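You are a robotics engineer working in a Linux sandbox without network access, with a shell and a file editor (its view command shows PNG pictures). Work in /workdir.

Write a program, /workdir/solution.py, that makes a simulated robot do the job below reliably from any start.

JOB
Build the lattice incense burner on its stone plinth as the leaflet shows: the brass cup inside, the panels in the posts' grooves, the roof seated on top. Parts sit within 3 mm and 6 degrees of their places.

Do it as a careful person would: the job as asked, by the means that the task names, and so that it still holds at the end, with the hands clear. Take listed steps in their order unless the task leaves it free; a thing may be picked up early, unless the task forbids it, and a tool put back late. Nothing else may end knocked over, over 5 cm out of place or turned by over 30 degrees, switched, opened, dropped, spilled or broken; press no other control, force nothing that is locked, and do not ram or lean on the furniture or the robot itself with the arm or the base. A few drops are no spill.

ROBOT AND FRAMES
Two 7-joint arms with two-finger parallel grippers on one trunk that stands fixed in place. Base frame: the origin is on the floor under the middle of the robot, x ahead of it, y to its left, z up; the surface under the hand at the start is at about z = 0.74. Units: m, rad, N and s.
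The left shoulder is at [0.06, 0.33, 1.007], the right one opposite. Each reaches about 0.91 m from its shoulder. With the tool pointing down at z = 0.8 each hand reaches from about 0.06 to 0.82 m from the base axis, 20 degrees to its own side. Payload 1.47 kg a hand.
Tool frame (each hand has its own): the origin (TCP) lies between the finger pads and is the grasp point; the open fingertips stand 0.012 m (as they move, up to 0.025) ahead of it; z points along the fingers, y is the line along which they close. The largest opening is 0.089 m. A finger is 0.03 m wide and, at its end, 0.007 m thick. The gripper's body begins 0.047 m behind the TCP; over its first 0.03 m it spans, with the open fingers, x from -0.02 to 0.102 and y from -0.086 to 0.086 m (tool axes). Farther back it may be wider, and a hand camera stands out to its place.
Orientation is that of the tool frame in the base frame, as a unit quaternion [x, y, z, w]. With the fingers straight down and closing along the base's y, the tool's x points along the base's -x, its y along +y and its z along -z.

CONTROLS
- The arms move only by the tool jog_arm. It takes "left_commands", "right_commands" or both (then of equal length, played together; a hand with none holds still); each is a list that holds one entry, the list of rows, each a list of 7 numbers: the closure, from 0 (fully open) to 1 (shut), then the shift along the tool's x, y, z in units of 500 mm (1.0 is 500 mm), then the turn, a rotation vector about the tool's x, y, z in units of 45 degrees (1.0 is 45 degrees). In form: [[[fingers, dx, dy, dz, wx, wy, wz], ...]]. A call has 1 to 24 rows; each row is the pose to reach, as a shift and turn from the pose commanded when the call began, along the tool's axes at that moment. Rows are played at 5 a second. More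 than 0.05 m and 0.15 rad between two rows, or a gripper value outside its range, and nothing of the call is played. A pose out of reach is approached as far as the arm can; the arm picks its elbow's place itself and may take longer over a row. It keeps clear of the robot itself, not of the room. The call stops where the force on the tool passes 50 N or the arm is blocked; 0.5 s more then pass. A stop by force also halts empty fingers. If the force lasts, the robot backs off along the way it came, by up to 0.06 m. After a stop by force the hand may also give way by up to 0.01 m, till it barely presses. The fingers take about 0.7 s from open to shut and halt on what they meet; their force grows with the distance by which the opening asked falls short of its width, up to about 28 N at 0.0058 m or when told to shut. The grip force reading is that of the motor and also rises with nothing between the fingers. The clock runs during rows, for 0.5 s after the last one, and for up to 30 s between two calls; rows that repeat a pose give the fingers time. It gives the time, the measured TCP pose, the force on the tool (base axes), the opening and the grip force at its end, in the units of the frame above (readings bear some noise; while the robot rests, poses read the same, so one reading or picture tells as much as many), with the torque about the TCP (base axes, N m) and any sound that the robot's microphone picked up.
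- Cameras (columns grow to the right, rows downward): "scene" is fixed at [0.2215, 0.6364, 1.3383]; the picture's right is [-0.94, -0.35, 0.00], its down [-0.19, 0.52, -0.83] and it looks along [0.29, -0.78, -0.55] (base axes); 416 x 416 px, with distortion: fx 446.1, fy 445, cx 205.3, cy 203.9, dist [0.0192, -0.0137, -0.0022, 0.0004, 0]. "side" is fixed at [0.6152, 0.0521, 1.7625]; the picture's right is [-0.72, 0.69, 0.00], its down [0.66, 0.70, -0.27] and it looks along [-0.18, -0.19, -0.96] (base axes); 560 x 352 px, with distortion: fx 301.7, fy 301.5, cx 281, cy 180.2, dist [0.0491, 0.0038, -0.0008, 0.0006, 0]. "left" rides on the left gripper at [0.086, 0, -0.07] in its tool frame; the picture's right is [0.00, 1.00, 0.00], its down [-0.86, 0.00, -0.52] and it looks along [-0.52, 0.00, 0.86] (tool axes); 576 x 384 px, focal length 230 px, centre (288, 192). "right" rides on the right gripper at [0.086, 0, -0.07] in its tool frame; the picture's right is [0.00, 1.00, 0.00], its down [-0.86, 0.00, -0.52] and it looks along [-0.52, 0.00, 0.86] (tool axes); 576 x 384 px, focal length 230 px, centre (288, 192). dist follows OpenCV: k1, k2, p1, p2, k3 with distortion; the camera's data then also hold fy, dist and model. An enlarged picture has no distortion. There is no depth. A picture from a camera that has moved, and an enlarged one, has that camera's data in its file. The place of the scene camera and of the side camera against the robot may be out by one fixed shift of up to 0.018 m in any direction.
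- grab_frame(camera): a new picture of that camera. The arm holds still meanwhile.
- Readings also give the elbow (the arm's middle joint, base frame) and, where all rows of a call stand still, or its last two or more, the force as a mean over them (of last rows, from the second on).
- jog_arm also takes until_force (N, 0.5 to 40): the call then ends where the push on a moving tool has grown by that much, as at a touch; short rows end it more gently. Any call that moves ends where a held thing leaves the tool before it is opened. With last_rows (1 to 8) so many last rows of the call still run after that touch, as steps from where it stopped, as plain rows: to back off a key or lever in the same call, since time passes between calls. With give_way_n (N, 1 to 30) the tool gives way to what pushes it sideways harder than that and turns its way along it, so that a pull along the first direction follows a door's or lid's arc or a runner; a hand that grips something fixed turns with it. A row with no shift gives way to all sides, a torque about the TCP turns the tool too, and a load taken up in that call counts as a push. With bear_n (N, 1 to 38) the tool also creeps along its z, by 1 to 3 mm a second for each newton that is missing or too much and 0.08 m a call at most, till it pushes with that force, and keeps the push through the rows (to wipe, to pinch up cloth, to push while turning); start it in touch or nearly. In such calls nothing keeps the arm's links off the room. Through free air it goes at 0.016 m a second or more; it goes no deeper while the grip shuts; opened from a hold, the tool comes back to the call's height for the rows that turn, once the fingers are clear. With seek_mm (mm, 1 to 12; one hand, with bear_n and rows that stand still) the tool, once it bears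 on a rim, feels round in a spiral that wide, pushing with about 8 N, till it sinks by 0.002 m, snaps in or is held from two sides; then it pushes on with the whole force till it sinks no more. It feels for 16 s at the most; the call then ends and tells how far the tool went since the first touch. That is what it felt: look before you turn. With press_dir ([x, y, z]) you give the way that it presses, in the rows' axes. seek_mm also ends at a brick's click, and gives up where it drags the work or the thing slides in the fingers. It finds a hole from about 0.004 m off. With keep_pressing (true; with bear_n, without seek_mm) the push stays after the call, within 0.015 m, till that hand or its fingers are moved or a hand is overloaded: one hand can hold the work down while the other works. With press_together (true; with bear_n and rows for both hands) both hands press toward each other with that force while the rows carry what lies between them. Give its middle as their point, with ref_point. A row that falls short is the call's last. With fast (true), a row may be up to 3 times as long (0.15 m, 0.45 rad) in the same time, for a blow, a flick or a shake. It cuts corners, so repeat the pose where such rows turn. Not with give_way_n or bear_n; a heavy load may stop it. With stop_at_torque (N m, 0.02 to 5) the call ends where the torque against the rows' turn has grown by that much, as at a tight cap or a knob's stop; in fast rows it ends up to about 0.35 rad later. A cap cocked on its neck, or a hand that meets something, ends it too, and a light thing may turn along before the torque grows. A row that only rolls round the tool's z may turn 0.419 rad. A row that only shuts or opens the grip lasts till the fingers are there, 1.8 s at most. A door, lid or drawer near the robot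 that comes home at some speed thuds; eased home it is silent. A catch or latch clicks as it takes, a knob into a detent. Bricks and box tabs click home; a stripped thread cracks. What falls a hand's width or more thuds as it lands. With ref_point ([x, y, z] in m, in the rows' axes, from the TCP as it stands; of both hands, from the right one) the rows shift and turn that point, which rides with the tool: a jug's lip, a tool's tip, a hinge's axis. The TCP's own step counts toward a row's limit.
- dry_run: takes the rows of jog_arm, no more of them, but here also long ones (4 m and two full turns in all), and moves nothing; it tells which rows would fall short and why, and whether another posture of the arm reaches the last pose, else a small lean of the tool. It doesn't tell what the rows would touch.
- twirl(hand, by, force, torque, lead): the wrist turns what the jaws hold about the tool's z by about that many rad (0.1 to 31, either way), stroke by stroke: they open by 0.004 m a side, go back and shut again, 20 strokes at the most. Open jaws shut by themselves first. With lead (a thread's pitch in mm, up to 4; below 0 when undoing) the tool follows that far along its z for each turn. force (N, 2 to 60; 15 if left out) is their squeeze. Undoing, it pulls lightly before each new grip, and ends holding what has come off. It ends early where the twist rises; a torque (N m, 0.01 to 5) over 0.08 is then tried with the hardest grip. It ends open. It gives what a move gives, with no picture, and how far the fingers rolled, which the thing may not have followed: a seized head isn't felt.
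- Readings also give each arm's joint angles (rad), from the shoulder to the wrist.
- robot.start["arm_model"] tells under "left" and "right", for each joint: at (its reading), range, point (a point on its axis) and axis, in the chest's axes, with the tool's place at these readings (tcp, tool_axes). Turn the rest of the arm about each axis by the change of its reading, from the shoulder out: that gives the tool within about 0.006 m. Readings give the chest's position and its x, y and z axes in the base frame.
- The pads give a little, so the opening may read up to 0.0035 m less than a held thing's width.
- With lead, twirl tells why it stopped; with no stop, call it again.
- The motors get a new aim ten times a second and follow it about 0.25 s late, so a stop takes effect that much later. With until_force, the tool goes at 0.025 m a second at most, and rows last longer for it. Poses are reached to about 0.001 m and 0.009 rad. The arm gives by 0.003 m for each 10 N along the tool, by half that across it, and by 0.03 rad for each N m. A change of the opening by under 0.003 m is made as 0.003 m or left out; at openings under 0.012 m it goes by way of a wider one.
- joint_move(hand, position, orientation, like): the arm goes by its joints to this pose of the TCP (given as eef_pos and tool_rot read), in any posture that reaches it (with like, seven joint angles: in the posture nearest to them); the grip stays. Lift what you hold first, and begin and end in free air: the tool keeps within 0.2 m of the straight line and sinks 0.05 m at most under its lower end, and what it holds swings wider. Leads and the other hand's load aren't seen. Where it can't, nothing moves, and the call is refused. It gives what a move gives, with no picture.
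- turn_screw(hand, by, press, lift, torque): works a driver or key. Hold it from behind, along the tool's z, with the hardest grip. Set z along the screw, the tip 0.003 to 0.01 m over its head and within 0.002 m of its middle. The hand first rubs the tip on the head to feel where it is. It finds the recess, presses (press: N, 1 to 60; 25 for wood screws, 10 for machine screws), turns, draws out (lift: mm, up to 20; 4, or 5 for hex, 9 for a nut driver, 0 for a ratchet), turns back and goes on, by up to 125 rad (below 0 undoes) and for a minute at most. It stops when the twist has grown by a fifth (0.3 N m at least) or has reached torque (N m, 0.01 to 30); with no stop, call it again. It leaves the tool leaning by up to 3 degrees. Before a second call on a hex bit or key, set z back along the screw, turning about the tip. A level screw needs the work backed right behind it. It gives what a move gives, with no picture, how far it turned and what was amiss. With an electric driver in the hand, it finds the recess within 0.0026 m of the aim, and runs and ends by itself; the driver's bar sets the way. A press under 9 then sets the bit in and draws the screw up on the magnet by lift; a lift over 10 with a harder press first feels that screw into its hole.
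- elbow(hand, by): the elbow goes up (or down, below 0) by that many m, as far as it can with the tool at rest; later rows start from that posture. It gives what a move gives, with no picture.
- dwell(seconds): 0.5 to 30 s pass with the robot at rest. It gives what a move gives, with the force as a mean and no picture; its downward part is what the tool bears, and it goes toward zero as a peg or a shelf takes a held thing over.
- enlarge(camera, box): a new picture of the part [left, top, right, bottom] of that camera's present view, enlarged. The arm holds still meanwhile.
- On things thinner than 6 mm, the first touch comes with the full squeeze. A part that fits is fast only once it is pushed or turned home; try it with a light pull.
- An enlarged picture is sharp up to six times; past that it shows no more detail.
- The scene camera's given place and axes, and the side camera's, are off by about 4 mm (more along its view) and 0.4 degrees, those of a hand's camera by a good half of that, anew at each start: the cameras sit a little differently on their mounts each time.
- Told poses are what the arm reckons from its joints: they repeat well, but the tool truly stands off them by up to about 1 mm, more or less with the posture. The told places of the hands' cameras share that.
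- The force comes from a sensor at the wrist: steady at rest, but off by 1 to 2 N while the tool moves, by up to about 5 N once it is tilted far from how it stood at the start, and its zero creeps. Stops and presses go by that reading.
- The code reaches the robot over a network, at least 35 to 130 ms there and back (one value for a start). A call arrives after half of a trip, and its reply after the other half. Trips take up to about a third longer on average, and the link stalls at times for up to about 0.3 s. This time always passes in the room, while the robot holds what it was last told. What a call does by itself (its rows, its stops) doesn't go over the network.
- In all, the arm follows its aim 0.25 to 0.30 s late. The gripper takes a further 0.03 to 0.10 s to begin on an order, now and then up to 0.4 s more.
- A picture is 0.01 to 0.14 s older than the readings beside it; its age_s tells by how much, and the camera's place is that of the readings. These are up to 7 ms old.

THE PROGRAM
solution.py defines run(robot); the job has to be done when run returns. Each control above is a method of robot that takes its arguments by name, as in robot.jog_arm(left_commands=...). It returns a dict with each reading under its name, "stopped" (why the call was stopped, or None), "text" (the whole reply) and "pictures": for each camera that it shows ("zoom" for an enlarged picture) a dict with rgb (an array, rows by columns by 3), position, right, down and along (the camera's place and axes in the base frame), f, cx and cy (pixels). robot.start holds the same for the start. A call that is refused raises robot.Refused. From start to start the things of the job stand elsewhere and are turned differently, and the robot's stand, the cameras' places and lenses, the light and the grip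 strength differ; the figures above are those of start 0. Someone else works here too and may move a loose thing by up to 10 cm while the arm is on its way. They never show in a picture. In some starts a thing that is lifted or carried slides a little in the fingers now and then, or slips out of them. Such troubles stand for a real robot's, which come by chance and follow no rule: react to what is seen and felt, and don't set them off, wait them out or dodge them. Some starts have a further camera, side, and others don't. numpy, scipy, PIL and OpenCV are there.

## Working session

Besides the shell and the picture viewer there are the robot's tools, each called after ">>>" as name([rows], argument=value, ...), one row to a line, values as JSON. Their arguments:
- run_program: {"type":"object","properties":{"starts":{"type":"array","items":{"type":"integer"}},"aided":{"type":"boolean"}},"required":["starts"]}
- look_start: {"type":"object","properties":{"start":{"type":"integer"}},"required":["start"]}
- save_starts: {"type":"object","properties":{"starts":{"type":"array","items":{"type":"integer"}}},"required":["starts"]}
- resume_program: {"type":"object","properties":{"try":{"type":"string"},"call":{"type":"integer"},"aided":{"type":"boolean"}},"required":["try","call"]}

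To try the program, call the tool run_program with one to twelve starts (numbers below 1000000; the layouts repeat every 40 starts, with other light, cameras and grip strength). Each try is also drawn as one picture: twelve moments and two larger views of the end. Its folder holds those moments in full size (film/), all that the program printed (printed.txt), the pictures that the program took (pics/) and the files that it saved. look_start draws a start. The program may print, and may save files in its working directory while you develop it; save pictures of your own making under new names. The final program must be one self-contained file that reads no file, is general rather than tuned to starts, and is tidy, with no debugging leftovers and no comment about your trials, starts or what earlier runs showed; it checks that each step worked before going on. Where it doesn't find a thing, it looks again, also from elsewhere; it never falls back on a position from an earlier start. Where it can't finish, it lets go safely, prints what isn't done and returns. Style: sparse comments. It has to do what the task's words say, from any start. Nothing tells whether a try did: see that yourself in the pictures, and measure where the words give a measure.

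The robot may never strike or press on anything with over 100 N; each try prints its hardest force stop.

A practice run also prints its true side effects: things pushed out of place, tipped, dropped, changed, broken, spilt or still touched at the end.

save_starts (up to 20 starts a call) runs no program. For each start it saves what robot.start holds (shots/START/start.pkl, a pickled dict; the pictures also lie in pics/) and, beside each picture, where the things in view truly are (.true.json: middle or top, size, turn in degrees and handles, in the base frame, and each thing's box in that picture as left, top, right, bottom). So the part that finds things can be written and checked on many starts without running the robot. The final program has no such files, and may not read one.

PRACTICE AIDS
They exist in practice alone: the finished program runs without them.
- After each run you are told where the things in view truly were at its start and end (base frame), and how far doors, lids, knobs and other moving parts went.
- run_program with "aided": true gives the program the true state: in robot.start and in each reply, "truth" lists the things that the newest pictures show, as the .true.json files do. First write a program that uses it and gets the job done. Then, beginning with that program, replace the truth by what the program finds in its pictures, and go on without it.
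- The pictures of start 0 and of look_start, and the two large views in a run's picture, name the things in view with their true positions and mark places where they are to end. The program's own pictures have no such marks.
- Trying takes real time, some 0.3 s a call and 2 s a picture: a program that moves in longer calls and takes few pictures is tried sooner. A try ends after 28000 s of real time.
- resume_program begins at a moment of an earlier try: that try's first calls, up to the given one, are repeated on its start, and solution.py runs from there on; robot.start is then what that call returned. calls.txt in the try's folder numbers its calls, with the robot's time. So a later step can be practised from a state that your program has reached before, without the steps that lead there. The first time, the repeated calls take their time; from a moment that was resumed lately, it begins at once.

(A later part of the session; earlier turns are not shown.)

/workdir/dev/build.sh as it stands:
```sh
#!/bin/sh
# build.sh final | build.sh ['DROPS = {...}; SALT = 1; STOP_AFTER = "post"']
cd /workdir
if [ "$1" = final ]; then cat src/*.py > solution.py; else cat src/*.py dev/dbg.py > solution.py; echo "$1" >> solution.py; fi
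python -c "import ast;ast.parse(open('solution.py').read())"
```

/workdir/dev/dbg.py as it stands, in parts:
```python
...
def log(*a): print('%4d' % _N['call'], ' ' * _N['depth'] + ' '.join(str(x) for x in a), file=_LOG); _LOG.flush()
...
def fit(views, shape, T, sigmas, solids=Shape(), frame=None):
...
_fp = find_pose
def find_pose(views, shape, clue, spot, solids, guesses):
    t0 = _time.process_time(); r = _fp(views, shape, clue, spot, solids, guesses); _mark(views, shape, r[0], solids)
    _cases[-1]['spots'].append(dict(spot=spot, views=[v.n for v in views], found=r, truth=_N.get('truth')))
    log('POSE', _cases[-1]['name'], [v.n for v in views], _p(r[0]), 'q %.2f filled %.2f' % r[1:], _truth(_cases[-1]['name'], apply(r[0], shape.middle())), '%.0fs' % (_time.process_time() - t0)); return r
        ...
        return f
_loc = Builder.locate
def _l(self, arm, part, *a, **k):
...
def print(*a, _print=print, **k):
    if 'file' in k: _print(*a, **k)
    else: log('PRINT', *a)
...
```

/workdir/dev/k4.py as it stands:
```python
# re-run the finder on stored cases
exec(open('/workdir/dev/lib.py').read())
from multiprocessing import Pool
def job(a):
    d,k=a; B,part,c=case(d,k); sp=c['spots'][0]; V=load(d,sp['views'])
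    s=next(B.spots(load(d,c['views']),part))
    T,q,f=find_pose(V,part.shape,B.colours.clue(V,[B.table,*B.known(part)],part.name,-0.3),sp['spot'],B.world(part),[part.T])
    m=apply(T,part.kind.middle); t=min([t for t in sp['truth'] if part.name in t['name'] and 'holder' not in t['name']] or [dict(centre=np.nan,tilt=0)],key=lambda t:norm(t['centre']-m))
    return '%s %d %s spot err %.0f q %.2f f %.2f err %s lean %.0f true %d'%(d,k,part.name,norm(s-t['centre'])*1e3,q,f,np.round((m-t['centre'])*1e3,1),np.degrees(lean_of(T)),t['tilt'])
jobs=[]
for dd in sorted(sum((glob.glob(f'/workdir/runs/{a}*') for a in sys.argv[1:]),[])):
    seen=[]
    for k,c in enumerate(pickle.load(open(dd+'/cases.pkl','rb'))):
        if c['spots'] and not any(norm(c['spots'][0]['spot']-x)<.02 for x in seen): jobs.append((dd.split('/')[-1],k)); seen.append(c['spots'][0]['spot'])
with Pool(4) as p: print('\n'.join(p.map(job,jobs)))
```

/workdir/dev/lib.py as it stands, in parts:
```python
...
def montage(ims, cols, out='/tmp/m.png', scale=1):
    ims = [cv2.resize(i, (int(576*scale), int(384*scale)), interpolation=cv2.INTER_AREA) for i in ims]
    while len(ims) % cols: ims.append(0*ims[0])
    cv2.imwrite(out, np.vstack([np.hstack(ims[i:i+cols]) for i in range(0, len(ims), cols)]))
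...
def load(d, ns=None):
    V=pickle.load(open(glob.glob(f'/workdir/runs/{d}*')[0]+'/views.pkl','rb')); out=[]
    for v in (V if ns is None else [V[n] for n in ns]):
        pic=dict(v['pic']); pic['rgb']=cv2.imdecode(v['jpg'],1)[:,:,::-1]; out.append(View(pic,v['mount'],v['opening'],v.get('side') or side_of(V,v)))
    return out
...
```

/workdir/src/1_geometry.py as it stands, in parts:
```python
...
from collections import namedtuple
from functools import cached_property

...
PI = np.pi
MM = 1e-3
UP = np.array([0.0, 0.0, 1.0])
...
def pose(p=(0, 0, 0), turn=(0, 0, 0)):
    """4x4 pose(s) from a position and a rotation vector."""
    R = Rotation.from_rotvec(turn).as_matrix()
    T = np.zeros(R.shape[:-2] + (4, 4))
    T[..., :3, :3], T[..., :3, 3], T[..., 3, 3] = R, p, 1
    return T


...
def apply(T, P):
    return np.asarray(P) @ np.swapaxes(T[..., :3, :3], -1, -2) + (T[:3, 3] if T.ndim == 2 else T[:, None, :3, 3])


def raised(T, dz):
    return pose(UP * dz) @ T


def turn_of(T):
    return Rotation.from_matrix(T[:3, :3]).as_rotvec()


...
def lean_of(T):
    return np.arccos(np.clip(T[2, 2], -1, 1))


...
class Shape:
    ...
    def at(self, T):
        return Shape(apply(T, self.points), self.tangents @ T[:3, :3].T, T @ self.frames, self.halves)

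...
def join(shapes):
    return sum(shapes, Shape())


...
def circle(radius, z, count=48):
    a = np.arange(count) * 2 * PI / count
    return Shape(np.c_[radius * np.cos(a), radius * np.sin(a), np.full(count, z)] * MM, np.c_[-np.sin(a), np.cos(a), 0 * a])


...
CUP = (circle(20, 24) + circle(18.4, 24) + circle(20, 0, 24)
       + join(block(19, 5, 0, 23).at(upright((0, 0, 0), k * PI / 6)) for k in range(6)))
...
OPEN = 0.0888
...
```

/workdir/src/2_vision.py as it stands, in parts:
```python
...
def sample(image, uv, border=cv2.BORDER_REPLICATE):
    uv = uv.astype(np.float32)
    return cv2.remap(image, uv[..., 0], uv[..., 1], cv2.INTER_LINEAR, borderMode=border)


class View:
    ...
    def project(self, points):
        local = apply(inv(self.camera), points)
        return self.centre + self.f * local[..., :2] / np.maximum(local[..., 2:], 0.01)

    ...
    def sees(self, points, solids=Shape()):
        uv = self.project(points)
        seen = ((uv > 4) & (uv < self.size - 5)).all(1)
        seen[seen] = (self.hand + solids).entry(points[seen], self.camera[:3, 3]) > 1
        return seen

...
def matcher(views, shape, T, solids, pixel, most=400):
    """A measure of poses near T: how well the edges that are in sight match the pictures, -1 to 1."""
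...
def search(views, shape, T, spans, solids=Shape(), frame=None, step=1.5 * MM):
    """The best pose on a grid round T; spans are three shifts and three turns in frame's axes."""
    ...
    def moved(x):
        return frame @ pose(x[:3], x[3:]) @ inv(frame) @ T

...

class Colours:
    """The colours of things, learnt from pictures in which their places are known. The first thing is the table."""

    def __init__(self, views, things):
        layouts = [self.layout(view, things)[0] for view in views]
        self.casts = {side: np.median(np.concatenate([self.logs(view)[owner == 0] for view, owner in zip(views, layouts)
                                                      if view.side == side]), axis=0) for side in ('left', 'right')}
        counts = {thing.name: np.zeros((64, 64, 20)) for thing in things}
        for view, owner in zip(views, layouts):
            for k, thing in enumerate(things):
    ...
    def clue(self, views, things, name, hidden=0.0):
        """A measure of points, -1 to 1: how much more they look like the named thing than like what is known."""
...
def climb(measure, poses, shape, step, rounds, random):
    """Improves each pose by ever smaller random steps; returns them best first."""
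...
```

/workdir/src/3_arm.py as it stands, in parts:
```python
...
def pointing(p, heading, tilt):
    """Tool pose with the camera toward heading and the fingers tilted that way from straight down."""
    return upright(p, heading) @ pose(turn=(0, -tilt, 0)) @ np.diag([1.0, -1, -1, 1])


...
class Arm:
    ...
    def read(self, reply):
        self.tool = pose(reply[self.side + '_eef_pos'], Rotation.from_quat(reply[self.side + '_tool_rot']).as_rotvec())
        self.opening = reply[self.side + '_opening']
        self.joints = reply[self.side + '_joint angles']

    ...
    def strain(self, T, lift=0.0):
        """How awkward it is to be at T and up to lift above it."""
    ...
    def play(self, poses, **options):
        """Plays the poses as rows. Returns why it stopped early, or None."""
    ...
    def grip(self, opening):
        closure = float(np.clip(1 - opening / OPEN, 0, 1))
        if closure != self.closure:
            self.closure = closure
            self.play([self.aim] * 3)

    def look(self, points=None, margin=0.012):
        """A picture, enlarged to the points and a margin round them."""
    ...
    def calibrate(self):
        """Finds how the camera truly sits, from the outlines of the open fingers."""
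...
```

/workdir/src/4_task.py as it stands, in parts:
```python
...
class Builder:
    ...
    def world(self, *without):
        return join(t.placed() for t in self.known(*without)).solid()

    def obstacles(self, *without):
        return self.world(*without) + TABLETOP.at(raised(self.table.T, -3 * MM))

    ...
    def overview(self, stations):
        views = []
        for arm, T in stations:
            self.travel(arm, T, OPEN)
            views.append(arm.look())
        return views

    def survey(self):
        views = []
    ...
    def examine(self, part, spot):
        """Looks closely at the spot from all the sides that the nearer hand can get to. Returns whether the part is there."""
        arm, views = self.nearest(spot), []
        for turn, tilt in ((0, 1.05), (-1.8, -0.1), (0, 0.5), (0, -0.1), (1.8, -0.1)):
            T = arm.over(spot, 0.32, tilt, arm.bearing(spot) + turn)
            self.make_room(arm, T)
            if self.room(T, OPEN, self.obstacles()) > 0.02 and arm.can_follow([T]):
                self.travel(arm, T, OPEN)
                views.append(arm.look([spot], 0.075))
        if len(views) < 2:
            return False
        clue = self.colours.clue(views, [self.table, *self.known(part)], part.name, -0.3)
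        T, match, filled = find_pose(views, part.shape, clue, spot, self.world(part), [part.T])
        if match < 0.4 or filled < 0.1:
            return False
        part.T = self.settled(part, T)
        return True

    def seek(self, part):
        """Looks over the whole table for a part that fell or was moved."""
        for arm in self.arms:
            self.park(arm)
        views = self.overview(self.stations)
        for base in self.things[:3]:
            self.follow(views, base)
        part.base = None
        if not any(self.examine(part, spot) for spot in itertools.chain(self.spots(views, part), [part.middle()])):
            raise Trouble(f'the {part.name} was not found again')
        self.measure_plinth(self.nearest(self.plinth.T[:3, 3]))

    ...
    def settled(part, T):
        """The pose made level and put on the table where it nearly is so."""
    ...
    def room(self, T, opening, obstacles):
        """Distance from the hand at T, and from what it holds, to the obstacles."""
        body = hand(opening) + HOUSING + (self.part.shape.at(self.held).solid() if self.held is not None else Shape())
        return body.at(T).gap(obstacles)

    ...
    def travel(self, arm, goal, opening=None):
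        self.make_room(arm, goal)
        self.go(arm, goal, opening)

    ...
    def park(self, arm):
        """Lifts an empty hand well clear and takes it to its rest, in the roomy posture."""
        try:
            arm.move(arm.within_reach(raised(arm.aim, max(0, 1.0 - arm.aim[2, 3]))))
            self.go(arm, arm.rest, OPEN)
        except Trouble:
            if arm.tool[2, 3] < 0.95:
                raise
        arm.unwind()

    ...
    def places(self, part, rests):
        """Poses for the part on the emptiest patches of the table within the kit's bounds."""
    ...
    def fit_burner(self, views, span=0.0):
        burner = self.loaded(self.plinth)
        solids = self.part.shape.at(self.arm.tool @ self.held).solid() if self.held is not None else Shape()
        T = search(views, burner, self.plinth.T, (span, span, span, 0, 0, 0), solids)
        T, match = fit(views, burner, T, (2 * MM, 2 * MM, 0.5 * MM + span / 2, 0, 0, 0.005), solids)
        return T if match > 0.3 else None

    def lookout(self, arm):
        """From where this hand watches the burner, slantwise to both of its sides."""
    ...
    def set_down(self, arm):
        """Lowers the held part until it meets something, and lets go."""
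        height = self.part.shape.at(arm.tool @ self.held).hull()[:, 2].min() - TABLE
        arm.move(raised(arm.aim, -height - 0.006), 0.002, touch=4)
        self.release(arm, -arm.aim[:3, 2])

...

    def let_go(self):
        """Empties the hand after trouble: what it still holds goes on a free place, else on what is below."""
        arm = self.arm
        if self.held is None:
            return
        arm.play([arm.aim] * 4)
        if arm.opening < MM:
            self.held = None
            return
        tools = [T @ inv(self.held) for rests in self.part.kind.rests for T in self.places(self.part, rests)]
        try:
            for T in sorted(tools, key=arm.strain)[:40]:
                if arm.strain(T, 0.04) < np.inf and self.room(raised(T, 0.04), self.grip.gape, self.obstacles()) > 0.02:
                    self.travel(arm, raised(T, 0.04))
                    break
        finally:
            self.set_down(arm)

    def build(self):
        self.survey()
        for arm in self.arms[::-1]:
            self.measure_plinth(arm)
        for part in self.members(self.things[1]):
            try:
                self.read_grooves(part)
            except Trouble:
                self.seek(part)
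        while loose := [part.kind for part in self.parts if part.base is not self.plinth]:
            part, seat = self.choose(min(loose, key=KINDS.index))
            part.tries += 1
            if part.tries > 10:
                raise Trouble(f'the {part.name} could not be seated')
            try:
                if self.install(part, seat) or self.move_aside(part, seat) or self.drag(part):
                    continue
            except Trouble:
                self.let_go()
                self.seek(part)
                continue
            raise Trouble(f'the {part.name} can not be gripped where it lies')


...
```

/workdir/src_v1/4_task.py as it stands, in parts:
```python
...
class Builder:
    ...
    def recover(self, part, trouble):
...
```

View /tmp/m.png

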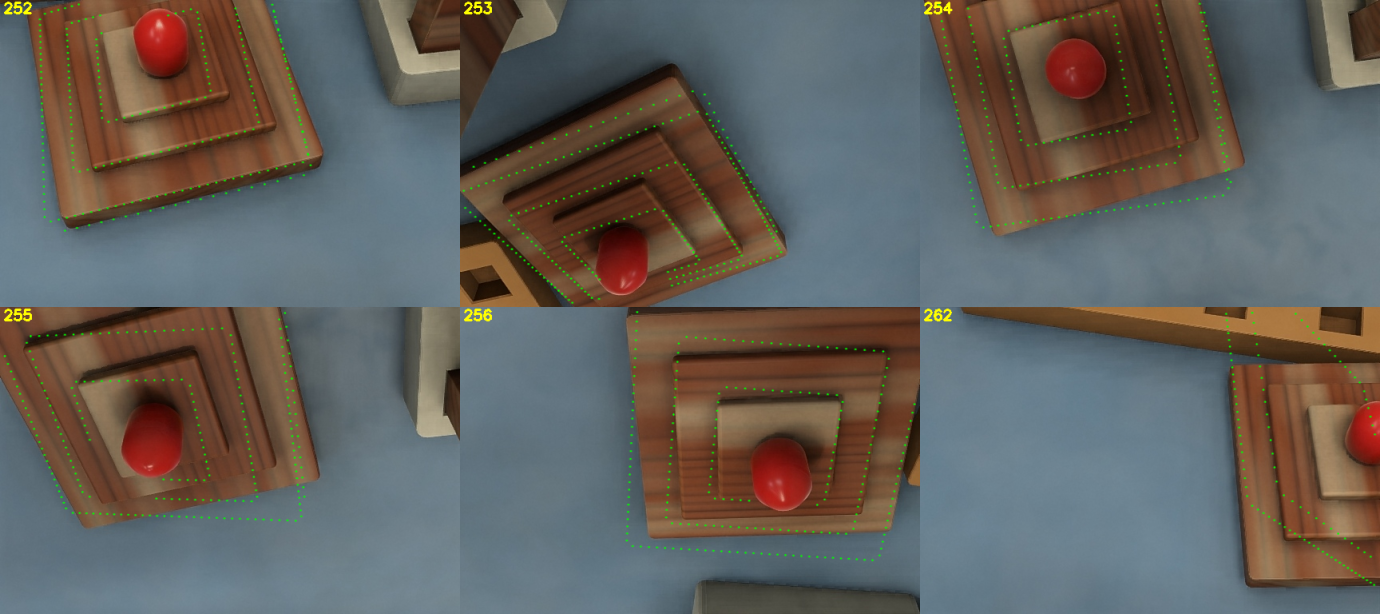

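```bash
cd /workdir; python - <<'E'
import re
p='src/2_vision.py'; s=open(p).read()
old=s[s.index('def find_pose('):]
new='''def find_pose(views, shape, clue, spot, solids, rests, last):
    """The pose of a thing that lies anyhow near the spot, how well its edges match, and how well its colour does."""
    random, middle = np.random.default_rng(0), shape.middle()
    inside = apply(shape.frames, random.uniform(-1, 1, (60 // len(shape.frames), 3)) * shape.halves[:, None]).reshape(-1, 3)

    def filled(poses):
        return clue(apply(poses, inside)).mean(1)

    def fullest(poses, count):
        return poses[np.argsort(-filled(poses))[:count]]

    def fitted(T):
        T, match = fit(views, shape, T, (2 * MM,) * 3 + (0.05,) * 3, solids, T @ pose(middle))
        return T, match, filled(T[None])[0]

    def refined(T):
        edges = matcher(views, shape, T, solids, 1.2 * MM, 80)
        return fitted(climb(lambda poses: edges(poses) + filled(poses), T[None], shape, 4 * MM, 16, random)[0])

    def ranked(finds):
        return sorted(finds, key=lambda found: -found[1] - found[2] - 0.05 * found[0][2, 2])

    near = spot + random.normal(0, 0.025, (6000, 3))
    anyhow = pose(near, Rotation.random(len(near), 0).as_rotvec()) @ pose(-middle)
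    resting = pose(near * [1, 1, 0], random.uniform(-PI, PI, (len(near), 1)) * UP) @ random.choice(rests, len(near))
    finds = ranked(map(refined, [*climb(filled, fullest(anyhow, 24), shape, 0.012, 20, random)[:10], *fullest(resting, 8), last]))
    best = ranked(finds[:1] + [refined(found[0]) for found in finds[:4]])[0]
    turns = np.r_[np.eye(3), -np.eye(3), 2 * np.eye(3)] * PI / 2
    return ranked([best] + [fitted(best[0] @ pose(middle, turn) @ pose(-middle)) for turn in turns])[0]
'''
s=s.replace(old,new); open(p,'w').write(s)
p='src/4_task.py'; s=open(p).read()
s=s.replace("views.append(arm.look([spot], 0.075))","views.append(arm.look([spot], 0.04 + norm(np.ptp(part.shape.points, axis=0)) / 2))")
s=s.replace("find_pose(views, part.shape, clue, spot, self.world(part), [part.T])","find_pose(views, part.shape, clue, spot, self.world(part), sum(part.kind.rests, []), part.T)")
open(p,'w').write(s)
p='dev/dbg.py'; s=open(p).read()
s=s.replace("def find_pose(views, shape, clue, spot, solids, guesses):","def find_pose(views, shape, clue, spot, solids, *guesses):").replace("_fp(views, shape, clue, spot, solids, guesses)","_fp(views, shape, clue, spot, solids, *guesses)")
open(p,'w').write(s)
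p='dev/k4.py'; s=open(p).read()
s=s.replace("B.world(part),[part.T])","B.world(part),sum(part.kind.rests,[]),part.T)")
open(p,'w').write(s)
E
nproc; time python dev/k4.py 023_start18 023_start2
```

```text
2
023_start18 0 cup spot err 6 q 0.84 f 0.69 err [-0.4  0.4 -0.4] lean 1 true 0
023_start18 1 post spot err 29 q 0.72 f 0.93 err [-0.6  0.5 -0.5] lean 70 true 70
023_start18 2 post spot err 232 q 0.82 f 0.90 err [-0.5  0.5 -0.4] lean 0 true 0
023_start18 3 post spot err 22 q 0.73 f 0.46 err [-0.1 -0.1 -0.5] lean 0 true 0
023_start18 4 panel spot err 28 q 0.86 f 0.77 err [-0.   0.6 -0.8] lean 79 true 101
023_start18 5 roof spot err 52 q 0.77 f 0.85 err [-1.   0.6 -1.1] lean 10 true 10
023_start22 0 cup spot err 4 q 0.91 f 0.77 err [0.4 0.5 0.4] lean 1 true 0
023_start22 1 cup spot err 2 q 0.84 f 0.87 err [ 0.2 -0.2 -0.7] lean 59 true 60
023_start22 2 post spot err 16 q 0.74 f 0.94 err [ 0.  -0.5 -1.4] lean 90 true 90
023_start22 3 post spot err 187 q 0.82 f 0.95 err [ 0.  -0.6 -1.4] lean 90 true 90
023_start22 4 post spot err 289 q 0.82 f 0.91 err [-0.   1.4  0.5] lean 0 true 0
023_start22 5 post spot err 7 q 0.76 f 0.89 err [-0.2  0.2 -0.9] lean 1 true 0
023_start22 6 panel spot err 13 q 0.74 f 0.58 err [-0.3 -0.7 -1.2] lean 3 true 3
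023_start22 8 roof spot err 53 q 0.20 f 0.91 err [ 1.1 31.7  3.7] lean 110 true 0
023_start22 9 roof spot err 53 q 0.21 f 0.95 err [ -3.7 -34.9   2. ] lean 123 true 0
023_start22 10 roof spot err 53 q 0.30 f 0.61 err [-5.7 31.  25.1] lean 48 true 0
023_start24 0 cup spot err 9 q 0.92 f 0.93 err [ 0.8  0.7 -0.7] lean 1 true 0
023_start24 1 cup spot err 5 q 0.89 f 0.91 err [ 0.6  0.5 -0.5] lean 2 true 0
023_start24 2 post spot err 13 q 0.82 f 0.85 err [ 0.5  0.8 -0.6] lean 0 true 0
023_start24 3 post spot err 30 q 0.76 f 0.65 err [-0.2  0.2 -0.2] lean 161 true 19
023_start24 4 post spot err 218 q 0.81 f 0.91 err [-0.2  1.  -0.1] lean 0 true 0
023_start24 5 post spot err 13 q 0.78 f 0.84 err [-0.2  0.8 -0.4] lean 0 true 0
023_start24 6 panel spot err 26 q 0.85 f 0.63 err [0.1 0.1 0.5] lean 92 true 89
023_start24 7 panel spot err 154 q 0.87 f 0.80 err [0.2 0.1 0.3] lean 90 true 90
023_start24 8 roof spot err 45 q 0.82 f 0.92 err [ 0.3  0.5 -0.4] lean 142 true 142
023_start24 9 roof spot err 406 q 0.77 f 0.87 err [ 0.2  0.5 -0.4] lean 0 true 0
023_start25 0 cup spot err 10 q 0.86 f 0.74 err [-0.5  0.9 -1.1] lean 0 true 180
023_start25 1 post spot err 25 q 0.74 f 0.49 err [-0.2 -0.7 -1.8] lean 0 true 0
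023_start25 2 post spot err 12 q 0.80 f 0.91 err [-0.3  0.2 -1.4] lean 0 true 0
023_start27 0 cup spot err 6 q 0.79 f 0.86 err [-0.1 -1.8 -1.7] lean 2 true 0
023_start27 1 post spot err 12 q 0.66 f 0.83 err [-0.5 -1.  -0.6] lean 0 true 0
023_start27 2 post spot err 7 q 0.67 f 0.94 err [-0.9 -1.  -0.7] lean 1 true 0
023_start27 3 panel spot err 25 q 0.54 f 0.53 err [-0.9 -1.7 -0.5] lean 57 true 58
023_start27 4 panel spot err 25 q 0.51 f 0.52 err [-2.2  1.   5.4] lean 54 true 58
real	3m3.402s
user	5m44.582s
sys	0m11.807s
```

```bash
cd /workdir; python - <<'E'
exec(open('/workdir/dev/lib.py').read())
ims=[]
for d,ns in (('023_start25',range(24,29)),('023_start22',range(24,29)),('023_start22',range(38,43)),('023_start18',range(24,29))):
    for v in load(d,ns):
        ims.append(np.clip(v.image,0,255).astype(np.uint8)[92:292,138:438,::-1])
montage(ims,5,scale=.52)
E
grep -n "SEAT cup" runs/023_start25/log.txt | head -3; grep -i cup runs/023_start25/printed.txt
```

```text
103: 122   SEAT cup True fault 0.34 truth minus believed [ 1.18 -1.47  0.12] yaw 16 tilt 180
176: 211   SEAT cup True fault 0.14 truth minus believed [1.1  0.25 1.24] yaw 16 tilt 180
253: 300   SEAT cup True fault 0.17 truth minus believed [ 1.09 -0.06  1.38] yaw 16 tilt 180
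```

View /tmp/m.png

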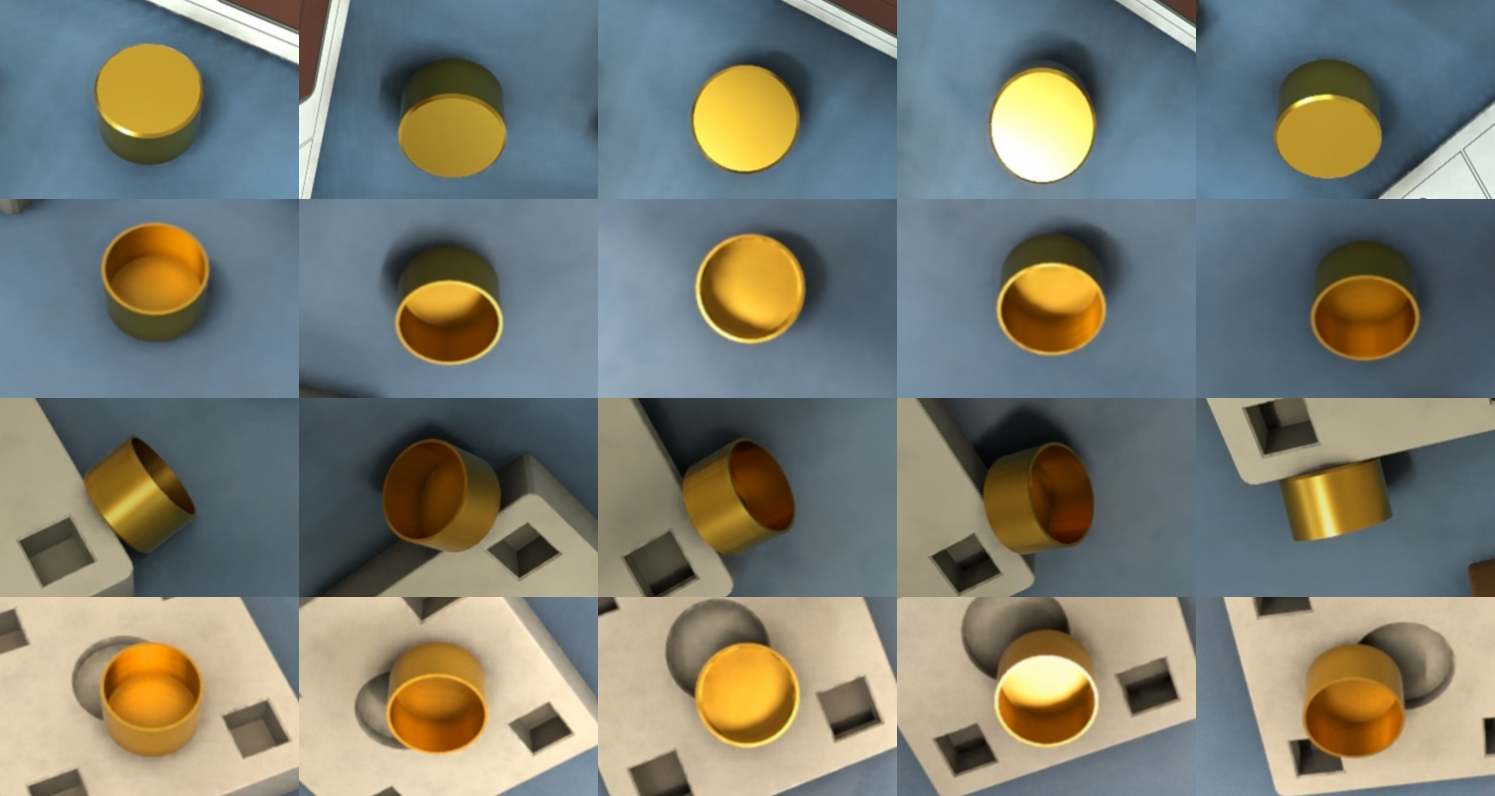

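```bash
cd /workdir; python - <<'E'
exec(open('/workdir/dev/lib.py').read())
def unevenness(view, points):
    seen = sample(view.image, view.project(points)[None])[0][:, 1]
    A = np.c_[points - points.mean(0), np.ones(len(points))]
    y = np.log(seen + 8)
    return np.std(y - A @ np.linalg.lstsq(A, y, rcond=1e-6)[0])
for dd in sorted(glob.glob('/workdir/runs/02[23]*')):
    d=dd.split('/')[-1]
    for k,c in enumerate(pickle.load(open(dd+'/cases.pkl','rb'))):
        if c['name']!='cup' or not c['spots']: continue
        sp=c['spots'][0]; T=sp['found'][0]; V=load(d,sp['views'])
        out=[]
        for z in (24,0):
            disc=apply(T,join(circle(r,z,16) for r in (4,8,12,15.5)).points)
            out.append([round(unevenness(v,disc),3) for v in V if v.sees(disc,CUP.at(T)).all() and abs((v.camera[:3,3]-disc[0])@T[:3,2])>.3*norm(v.camera[:3,3]-disc[0])])
        print(d,k,'q %.2f'%sp['found'][1],round(np.degrees(lean_of(T))),[t['tilt'] for t in sp['truth'] if 'cup' in t['name']],*[[float(x) for x in o] for o in out])
E
```

```text
022_start17 0 q 0.90 1 [0] [0.181, 0.245, 0.259, 0.375, 0.201] []
022_start18 0 q 0.85 0 [0] [0.241, 0.151, 0.232, 0.359, 0.183] []
022_start22 0 q 0.84 47 [47] [0.233, 0.156, 0.214, 0.166] []
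022_start23 0 q 0.82 3 [0] [0.218, 0.182, 0.226, 0.26, 0.179] []
023_start18 0 q 0.84 1 [0] [0.236, 0.162, 0.229, 0.359, 0.19] []
023_start22 0 q 0.91 1 [0] [0.166, 0.303, 0.256, 0.293, 0.19] []
023_start22 1 q 0.84 59 [60] [0.141, 0.211, 0.148] []
023_start24 0 q 0.91 1 [0] [0.217, 0.267, 0.291, 0.173] []
023_start24 1 q 0.89 2 [0] [0.188, 0.217, 0.265, 0.236, 0.193] []
023_start25 0 q 0.86 0 [180] [0.005, 0.007, 0.011, 0.01, 0.005] []
023_start27 0 q 0.78 2 [0] [0.211, 0.151, 0.245, 0.359, 0.201] []
```

```bash
cd /workdir; python - <<'E'
import glob,re,collections,numpy as np
R=collections.defaultdict(list)
for d in sorted(glob.glob('runs/02[0-3]*')):
    for l in open(d+'/log.txt'):
        m=re.search(r'fit (\w+) (\S+) pic (\[.*?\]) q (\S+)',l)
        if m: R[m[1],m[2],m[3].count(',')+1].append((float(m[4]),d[5:],l[:4]))
for k,v in sorted(R.items()):
    q=np.array([a[0] for a in v]); print(k,len(q),np.percentile(q,[0,1,5,25,50]).round(2),sorted(v)[:2])
E
```

```text
Traceback (most recent call last):
  File "<stdin>", line 4, in <module>
FileNotFoundError: [Errno 2] No such file or directory: 'runs/021_start5/log.txt'
```

```bash
cd /workdir; cat > dev/q.py <<'E'
import glob,re,collections,sys,numpy as np
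R=collections.defaultdict(list)
for f in sorted(sum((glob.glob(f'/workdir/runs/{a}*/log.txt') for a in sys.argv[1:]),[])):
    d=f.split('/')[-2]
    for l in open(f):
        m=re.search(r'fit (\w+) (\S+) pic (\[.*?\]) q (\S+)',l)
        if m: R[m[1],m[2],m[3].count(',')+1].append((float(m[4]),d.replace('_start',':')+'@'+l[:4].strip()))
for k,v in sorted(R.items()):
    q=np.array([a[0] for a in v]); print(*k,len(q),np.percentile(q,[0,1,5,25,50]).round(2),*[a[1] for a in sorted(v)[:2]])
E
python dev/q.py 022 023
```

```text
check_seat CUP 2 89 [0.71 0.71 0.76 0.84 0.85] 023:25@122 023:25@122
check_seat PANEL 2 82 [0.7  0.7  0.73 0.76 0.82] 022:23@368 022:23@368
check_seat POST 2 221 [0.55 0.56 0.59 0.68 0.75] 022:17@608 022:17@608
check_seat ROOF 2 4 [0.74 0.74 0.74 0.75 0.75] 023:18@696 023:18@696
fit_burner ? 1 242 [0.6  0.63 0.67 0.74 0.8 ] 022:23@519 023:18@532
fit_burner ? 2 180 [0.   0.   0.72 0.81 0.86] 023:24@845 023:24@852
follow ? 6 159 [0.42 0.46 0.58 0.66 0.75] 022:22@190 023:22@563
inspect PLINTH 1 62 [0.   0.   0.7  0.82 0.9 ] 023:18@695 023:24@866
locate CUP 1 40 [0.06 0.32 0.78 0.86 0.89] 023:24@41 023:25@93
locate PANEL 1 57 [0.12 0.33 0.75 0.84 0.88] 022:17@431 023:22@588
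locate POST 1 389 [0.24 0.35 0.39 0.52 0.66] 022:18@27 023:24@27
locate ROOF 1 16 [0.63 0.63 0.64 0.66 0.72] 023:18@615 022:23@533
measure_held CUP 2 54 [0.63 0.64 0.68 0.74 0.76] 022:22@115 023:25@116
measure_held PANEL 2 120 [0.29 0.36 0.46 0.69 0.75] 023:24@545 023:22@654
measure_held POST 2 174 [0.52 0.63 0.68 0.72 0.75] 023:18@353 022:23@185
measure_held ROOF 2 12 [0.65 0.65 0.65 0.68 0.68] 023:24@849 023:24@849
measure_plinth ? 1 69 [0.63 0.64 0.65 0.76 0.87] 023:18@659 022:17@717
```

```bash
cd /workdir; python - <<'E'
p='src/2_vision.py'; s=open(p).read()
s=s.replace('''class Colours:
''','''def upturned(views, T, solids):
    """Whether the cup lies the other way round than T has it: its bottom is evenly shaded, its inside is not."""
    disc, votes = join(circle(radius, 0, 16) for radius in (4, 8, 12, 15.5)).points, 0
    ramp = np.c_[disc[:, :2], np.ones(len(disc))]
    for view, (z, mouth) in itertools.product(views, ((24 * MM, True), (0, False))):
        points, ray = apply(T, disc + z * UP), apply(inv(T), view.camera[:3, 3]) - z * UP
        if view.sees(points, CUP.at(T) + solids).all() and abs(ray[2]) > 0.3 * norm(ray):
            shade = np.log(sample(view.image, view.project(points)[None])[0, :, 1] + 8)
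            even = np.std(shade - ramp @ np.linalg.lstsq(ramp, shade, rcond=None)[0]) < 0.06
            votes += 1 if even == mouth else -1
    return votes > 0


class Colours:
''')
open(p,'w').write(s)
p='src/4_task.py'; s=open(p).read()
s=s.replace('''            return False
        part.T = self.settled(part, T)
''','''            return False
        if part.kind is cup and upturned(views, T, self.world(part)):
            T = T @ pose(2 * cup.middle, (PI, 0, 0))
        part.T = self.settled(part, T)
''')
s=s.replace('''        for arm, T in stations:
            self.travel(arm, T, OPEN)
''','''        for arm, T in stations:
            if not arm.calibrated:
                self.travel(arm, pointing(T[:3, 3], 0, 0.8), OPEN)
                arm.calibrate()
            self.travel(arm, T, OPEN)
''')
s=s.replace('''        return T if match > 0.3 else None

    def lookout''','''        return T if match > 0.5 else None

    def lookout''')
s=s.replace('''    def seek(self, part):
        """Looks over the whole table for a part that fell or was moved."""
        for arm in self.arms:
            self.park(arm)
        views = self.overview(self.stations)
''','''    def seek(self, part, shift):
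        """Looks over the whole table, from places shifted by so much, for a part that fell or was moved."""
        for arm in self.arms:
            self.park(arm)
        views = self.overview([(arm, pose(shift) @ T) for arm, T in self.stations])
''')
s=s.replace('''    def build(self):
''','''    def recover(self, part):
        for shift in ((0, 0, 0), (-0.08, 0.05, 0), (0.05, -0.05, 0)):
            try:
                self.let_go()
                return self.seek(part, shift)
            except Trouble as trouble:
                last = trouble
        raise last

    def build(self):
''')
s=s.replace('''            except Trouble:
                self.seek(part)
''','''            except Trouble:
                self.recover(part)
''')
s=s.replace('''                self.let_go()
                self.seek(part)
                continue
''','''                self.recover(part)
                continue
''')
open(p,'w').write(s)
p='dev/dbg.py'; s=open(p).read()
s=s.replace("_loc = Builder.locate","""_cal = Arm.calibrate
def _ca(self):
    old = self.mount; _cal(self); d = inv(old) @ self.mount; log('CALIB', self.side, self.calibrated, np.r_[d[:3, 3], turn_of(d)] * 1e3)
Arm.calibrate = _ca
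_mp = Builder.measure_plinth
def _m(self, arm):
    if RECAL and not hasattr(arm, 'again'): arm.again = True; arm.calibrated = False
    _mp(self, arm)
Builder.measure_plinth = _m
RECAL = False
_loc = Builder.locate""")
open(p,'w').write(s)
E
grep -n "def park" -A 12 src/4_task.py; cat runs/023_start25/log.txt | tail -30 | cut -c1-220
```

```text
357:    def park(self, arm):
358-        """Lifts an empty hand well clear and takes it to its rest, in the roomy posture."""
359-        try:
360-            arm.move(arm.within_reach(raised(arm.aim, max(0, 1.0 - arm.aim[2, 3]))))
361-            self.go(arm, arm.rest, OPEN)
362-        except Trouble:
363-            if arm.tool[2, 3] < 0.95:
364-                raise
365-        arm.unwind()
366-
367-    # ---- planning
368-
369-    def plans(self, part, grips, goals, depth):
 340   LOCATE post truth minus believed [-0.11  0.63  0.1 ] yaw -114 tilt 0 (645.1 258.3 745.9|-114.1 0.0)
 342   move left {'until_force': 6} to (645.0 258.5 839.3|-24.1 174.3) err [-0.06  0.32  0.17] 2 mrad open 41.8  
 343   fit locate POST pic [123] q 0.85 (645.4 258.4 745.7|-113.9 0.1) d [ 0.24  0.11 -0.15 -0.43 -0.39  2.83]
 343   LOCATE post truth minus believed [-0.35  0.52  0.25] yaw -114 tilt 0 (645.4 258.4 745.7|-113.9 0.1)
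 346  > put (597.6 101.7 749.3|-89.9 0.0) twist 0.40 stretch 0.494
 348   INJECTED DROP post 0.90 (598.1 101.1 795.3|-90.0 0.2)
 348   ! TROUBLE injected
 348  ! TROUBLE injected
 348 > let_go [ 0.3  0.4  0.2  1.8 -0.1  0.9  0.5] [-0.5 -0.3  0.6  2.3  0.7  1.   1.7]
 350  move left {} to (510.7 377.0 873.9|-0.0 174.3) err [  68.53 -220.68   12.55] 5 mrad open 0.0 [ 0.2  0.3  0.1  2.  -0.1  0.8  0.4] stopped in row 3 (left hand): the held thing left the tool
 350  > set_down [ 0.2  0.3  0.1  2.  -0.1  0.8  0.4] [-0.5 -0.3  0.6  2.3  0.7  1.   1.7]
 352   move left {'until_force': 4} to (579.2 156.3 827.9|0.0 174.0) err [0.   0.1  0.09] 3 mrad open 0.0  
 352   > release [ 0.2  0.4  0.1  2.  -0.1  0.7  0.4] [-0.5 -0.3  0.6  2.3  0.7  1.   1.7]
 354  ! TROUBLE the left arm stopped in row 3 (left hand): the held thing left the tool; the commanded pose is now the measured one
 354 PRINT Not finished: the left arm stopped in row 3 (left hand): the held thing left the tool; the commanded pose is now the measured one. Not in place: roof, post, panel, panel, panel, panel.
 354 > park [ 0.2  0.3  0.1  2.  -0.1  0.8  0.4] [-0.5 -0.3  0.6  2.3  0.7  1.   1.7]
 358  JOINT_MOVE left [-0.89 -0.09  0.2   1.89  0.23  1.11 -0.77]
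 358 > park [-0.9 -0.1  0.2  1.9  0.2  1.1 -0.8] [-0.5 -0.3  0.6  2.3  0.7  1.   1.7]
 361  JOINT_MOVE right [-0.9  -0.09  0.21  1.89  0.23  1.11 -0.76]
 361 end cup (639.8 60.4 760.8|0.1 1.0) fault 0.26 tries 2
 361 end roof (473.0 169.4 740.0|79.9 0.0) False tries 0
 361 end post (681.7 17.6 748.7|90.3 0.1) fault 0.24 tries 2
 361 end post (579.8 156.4 734.1|-90.0 0.1) False tries 1
 361 end post (598.0 17.4 748.8|0.1 0.1) fault 0.24 tries 1
 361 end post (681.8 101.7 748.9|179.8 0.0) fault 0.17 tries 2
 361 end panel (567.2 -193.2 746.0|164.6 0.0) False tries 0
 361 end panel (578.9 -150.8 746.0|164.6 0.0) False tries 0
 361 end panel (590.6 -108.4 746.0|164.6 0.0) False tries 0
 361 end panel (602.3 -66.0 746.0|164.6 0.0) False tries 0
 361 cpu 62
```

```bash
cd /workdir; python - <<'E'
p='src/4_task.py'; s=open(p).read()
a=s.index('    def let_go(self):'); b=s.index('    def recover(self')
s=s[:a]+'''    def holding(self):
        if self.held is not None:
            self.arm.play([self.arm.aim] * 4)
            if self.arm.opening < MM:
                self.held = None
        return self.held is not None

    def let_go(self):
        """Empties the hand after trouble: what it still holds goes on a free place, else on what is below."""
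        arm = self.arm
        if self.holding():
            tools = [T @ inv(self.held) for rests in self.part.kind.rests for T in self.places(self.part, rests)]
            for T in sorted(tools, key=arm.strain)[:40]:
                if arm.strain(T, 0.04) < np.inf and self.room(raised(T, 0.04), self.grip.gape, self.obstacles()) > 0.02:
                    with suppress(Trouble):
                        self.travel(arm, raised(T, 0.04))
                    break
        if self.holding():
            self.set_down(arm)

'''+s[b:]
open(p,'w').write(s)
p='src/1_geometry.py'; s=open(p).read()
s=s.replace("from functools import","from contextlib import suppress\nfrom functools import")
open(p,'w').write(s)
E
dev/build.sh 'RECAL=True'
```

```text
(no output)
```

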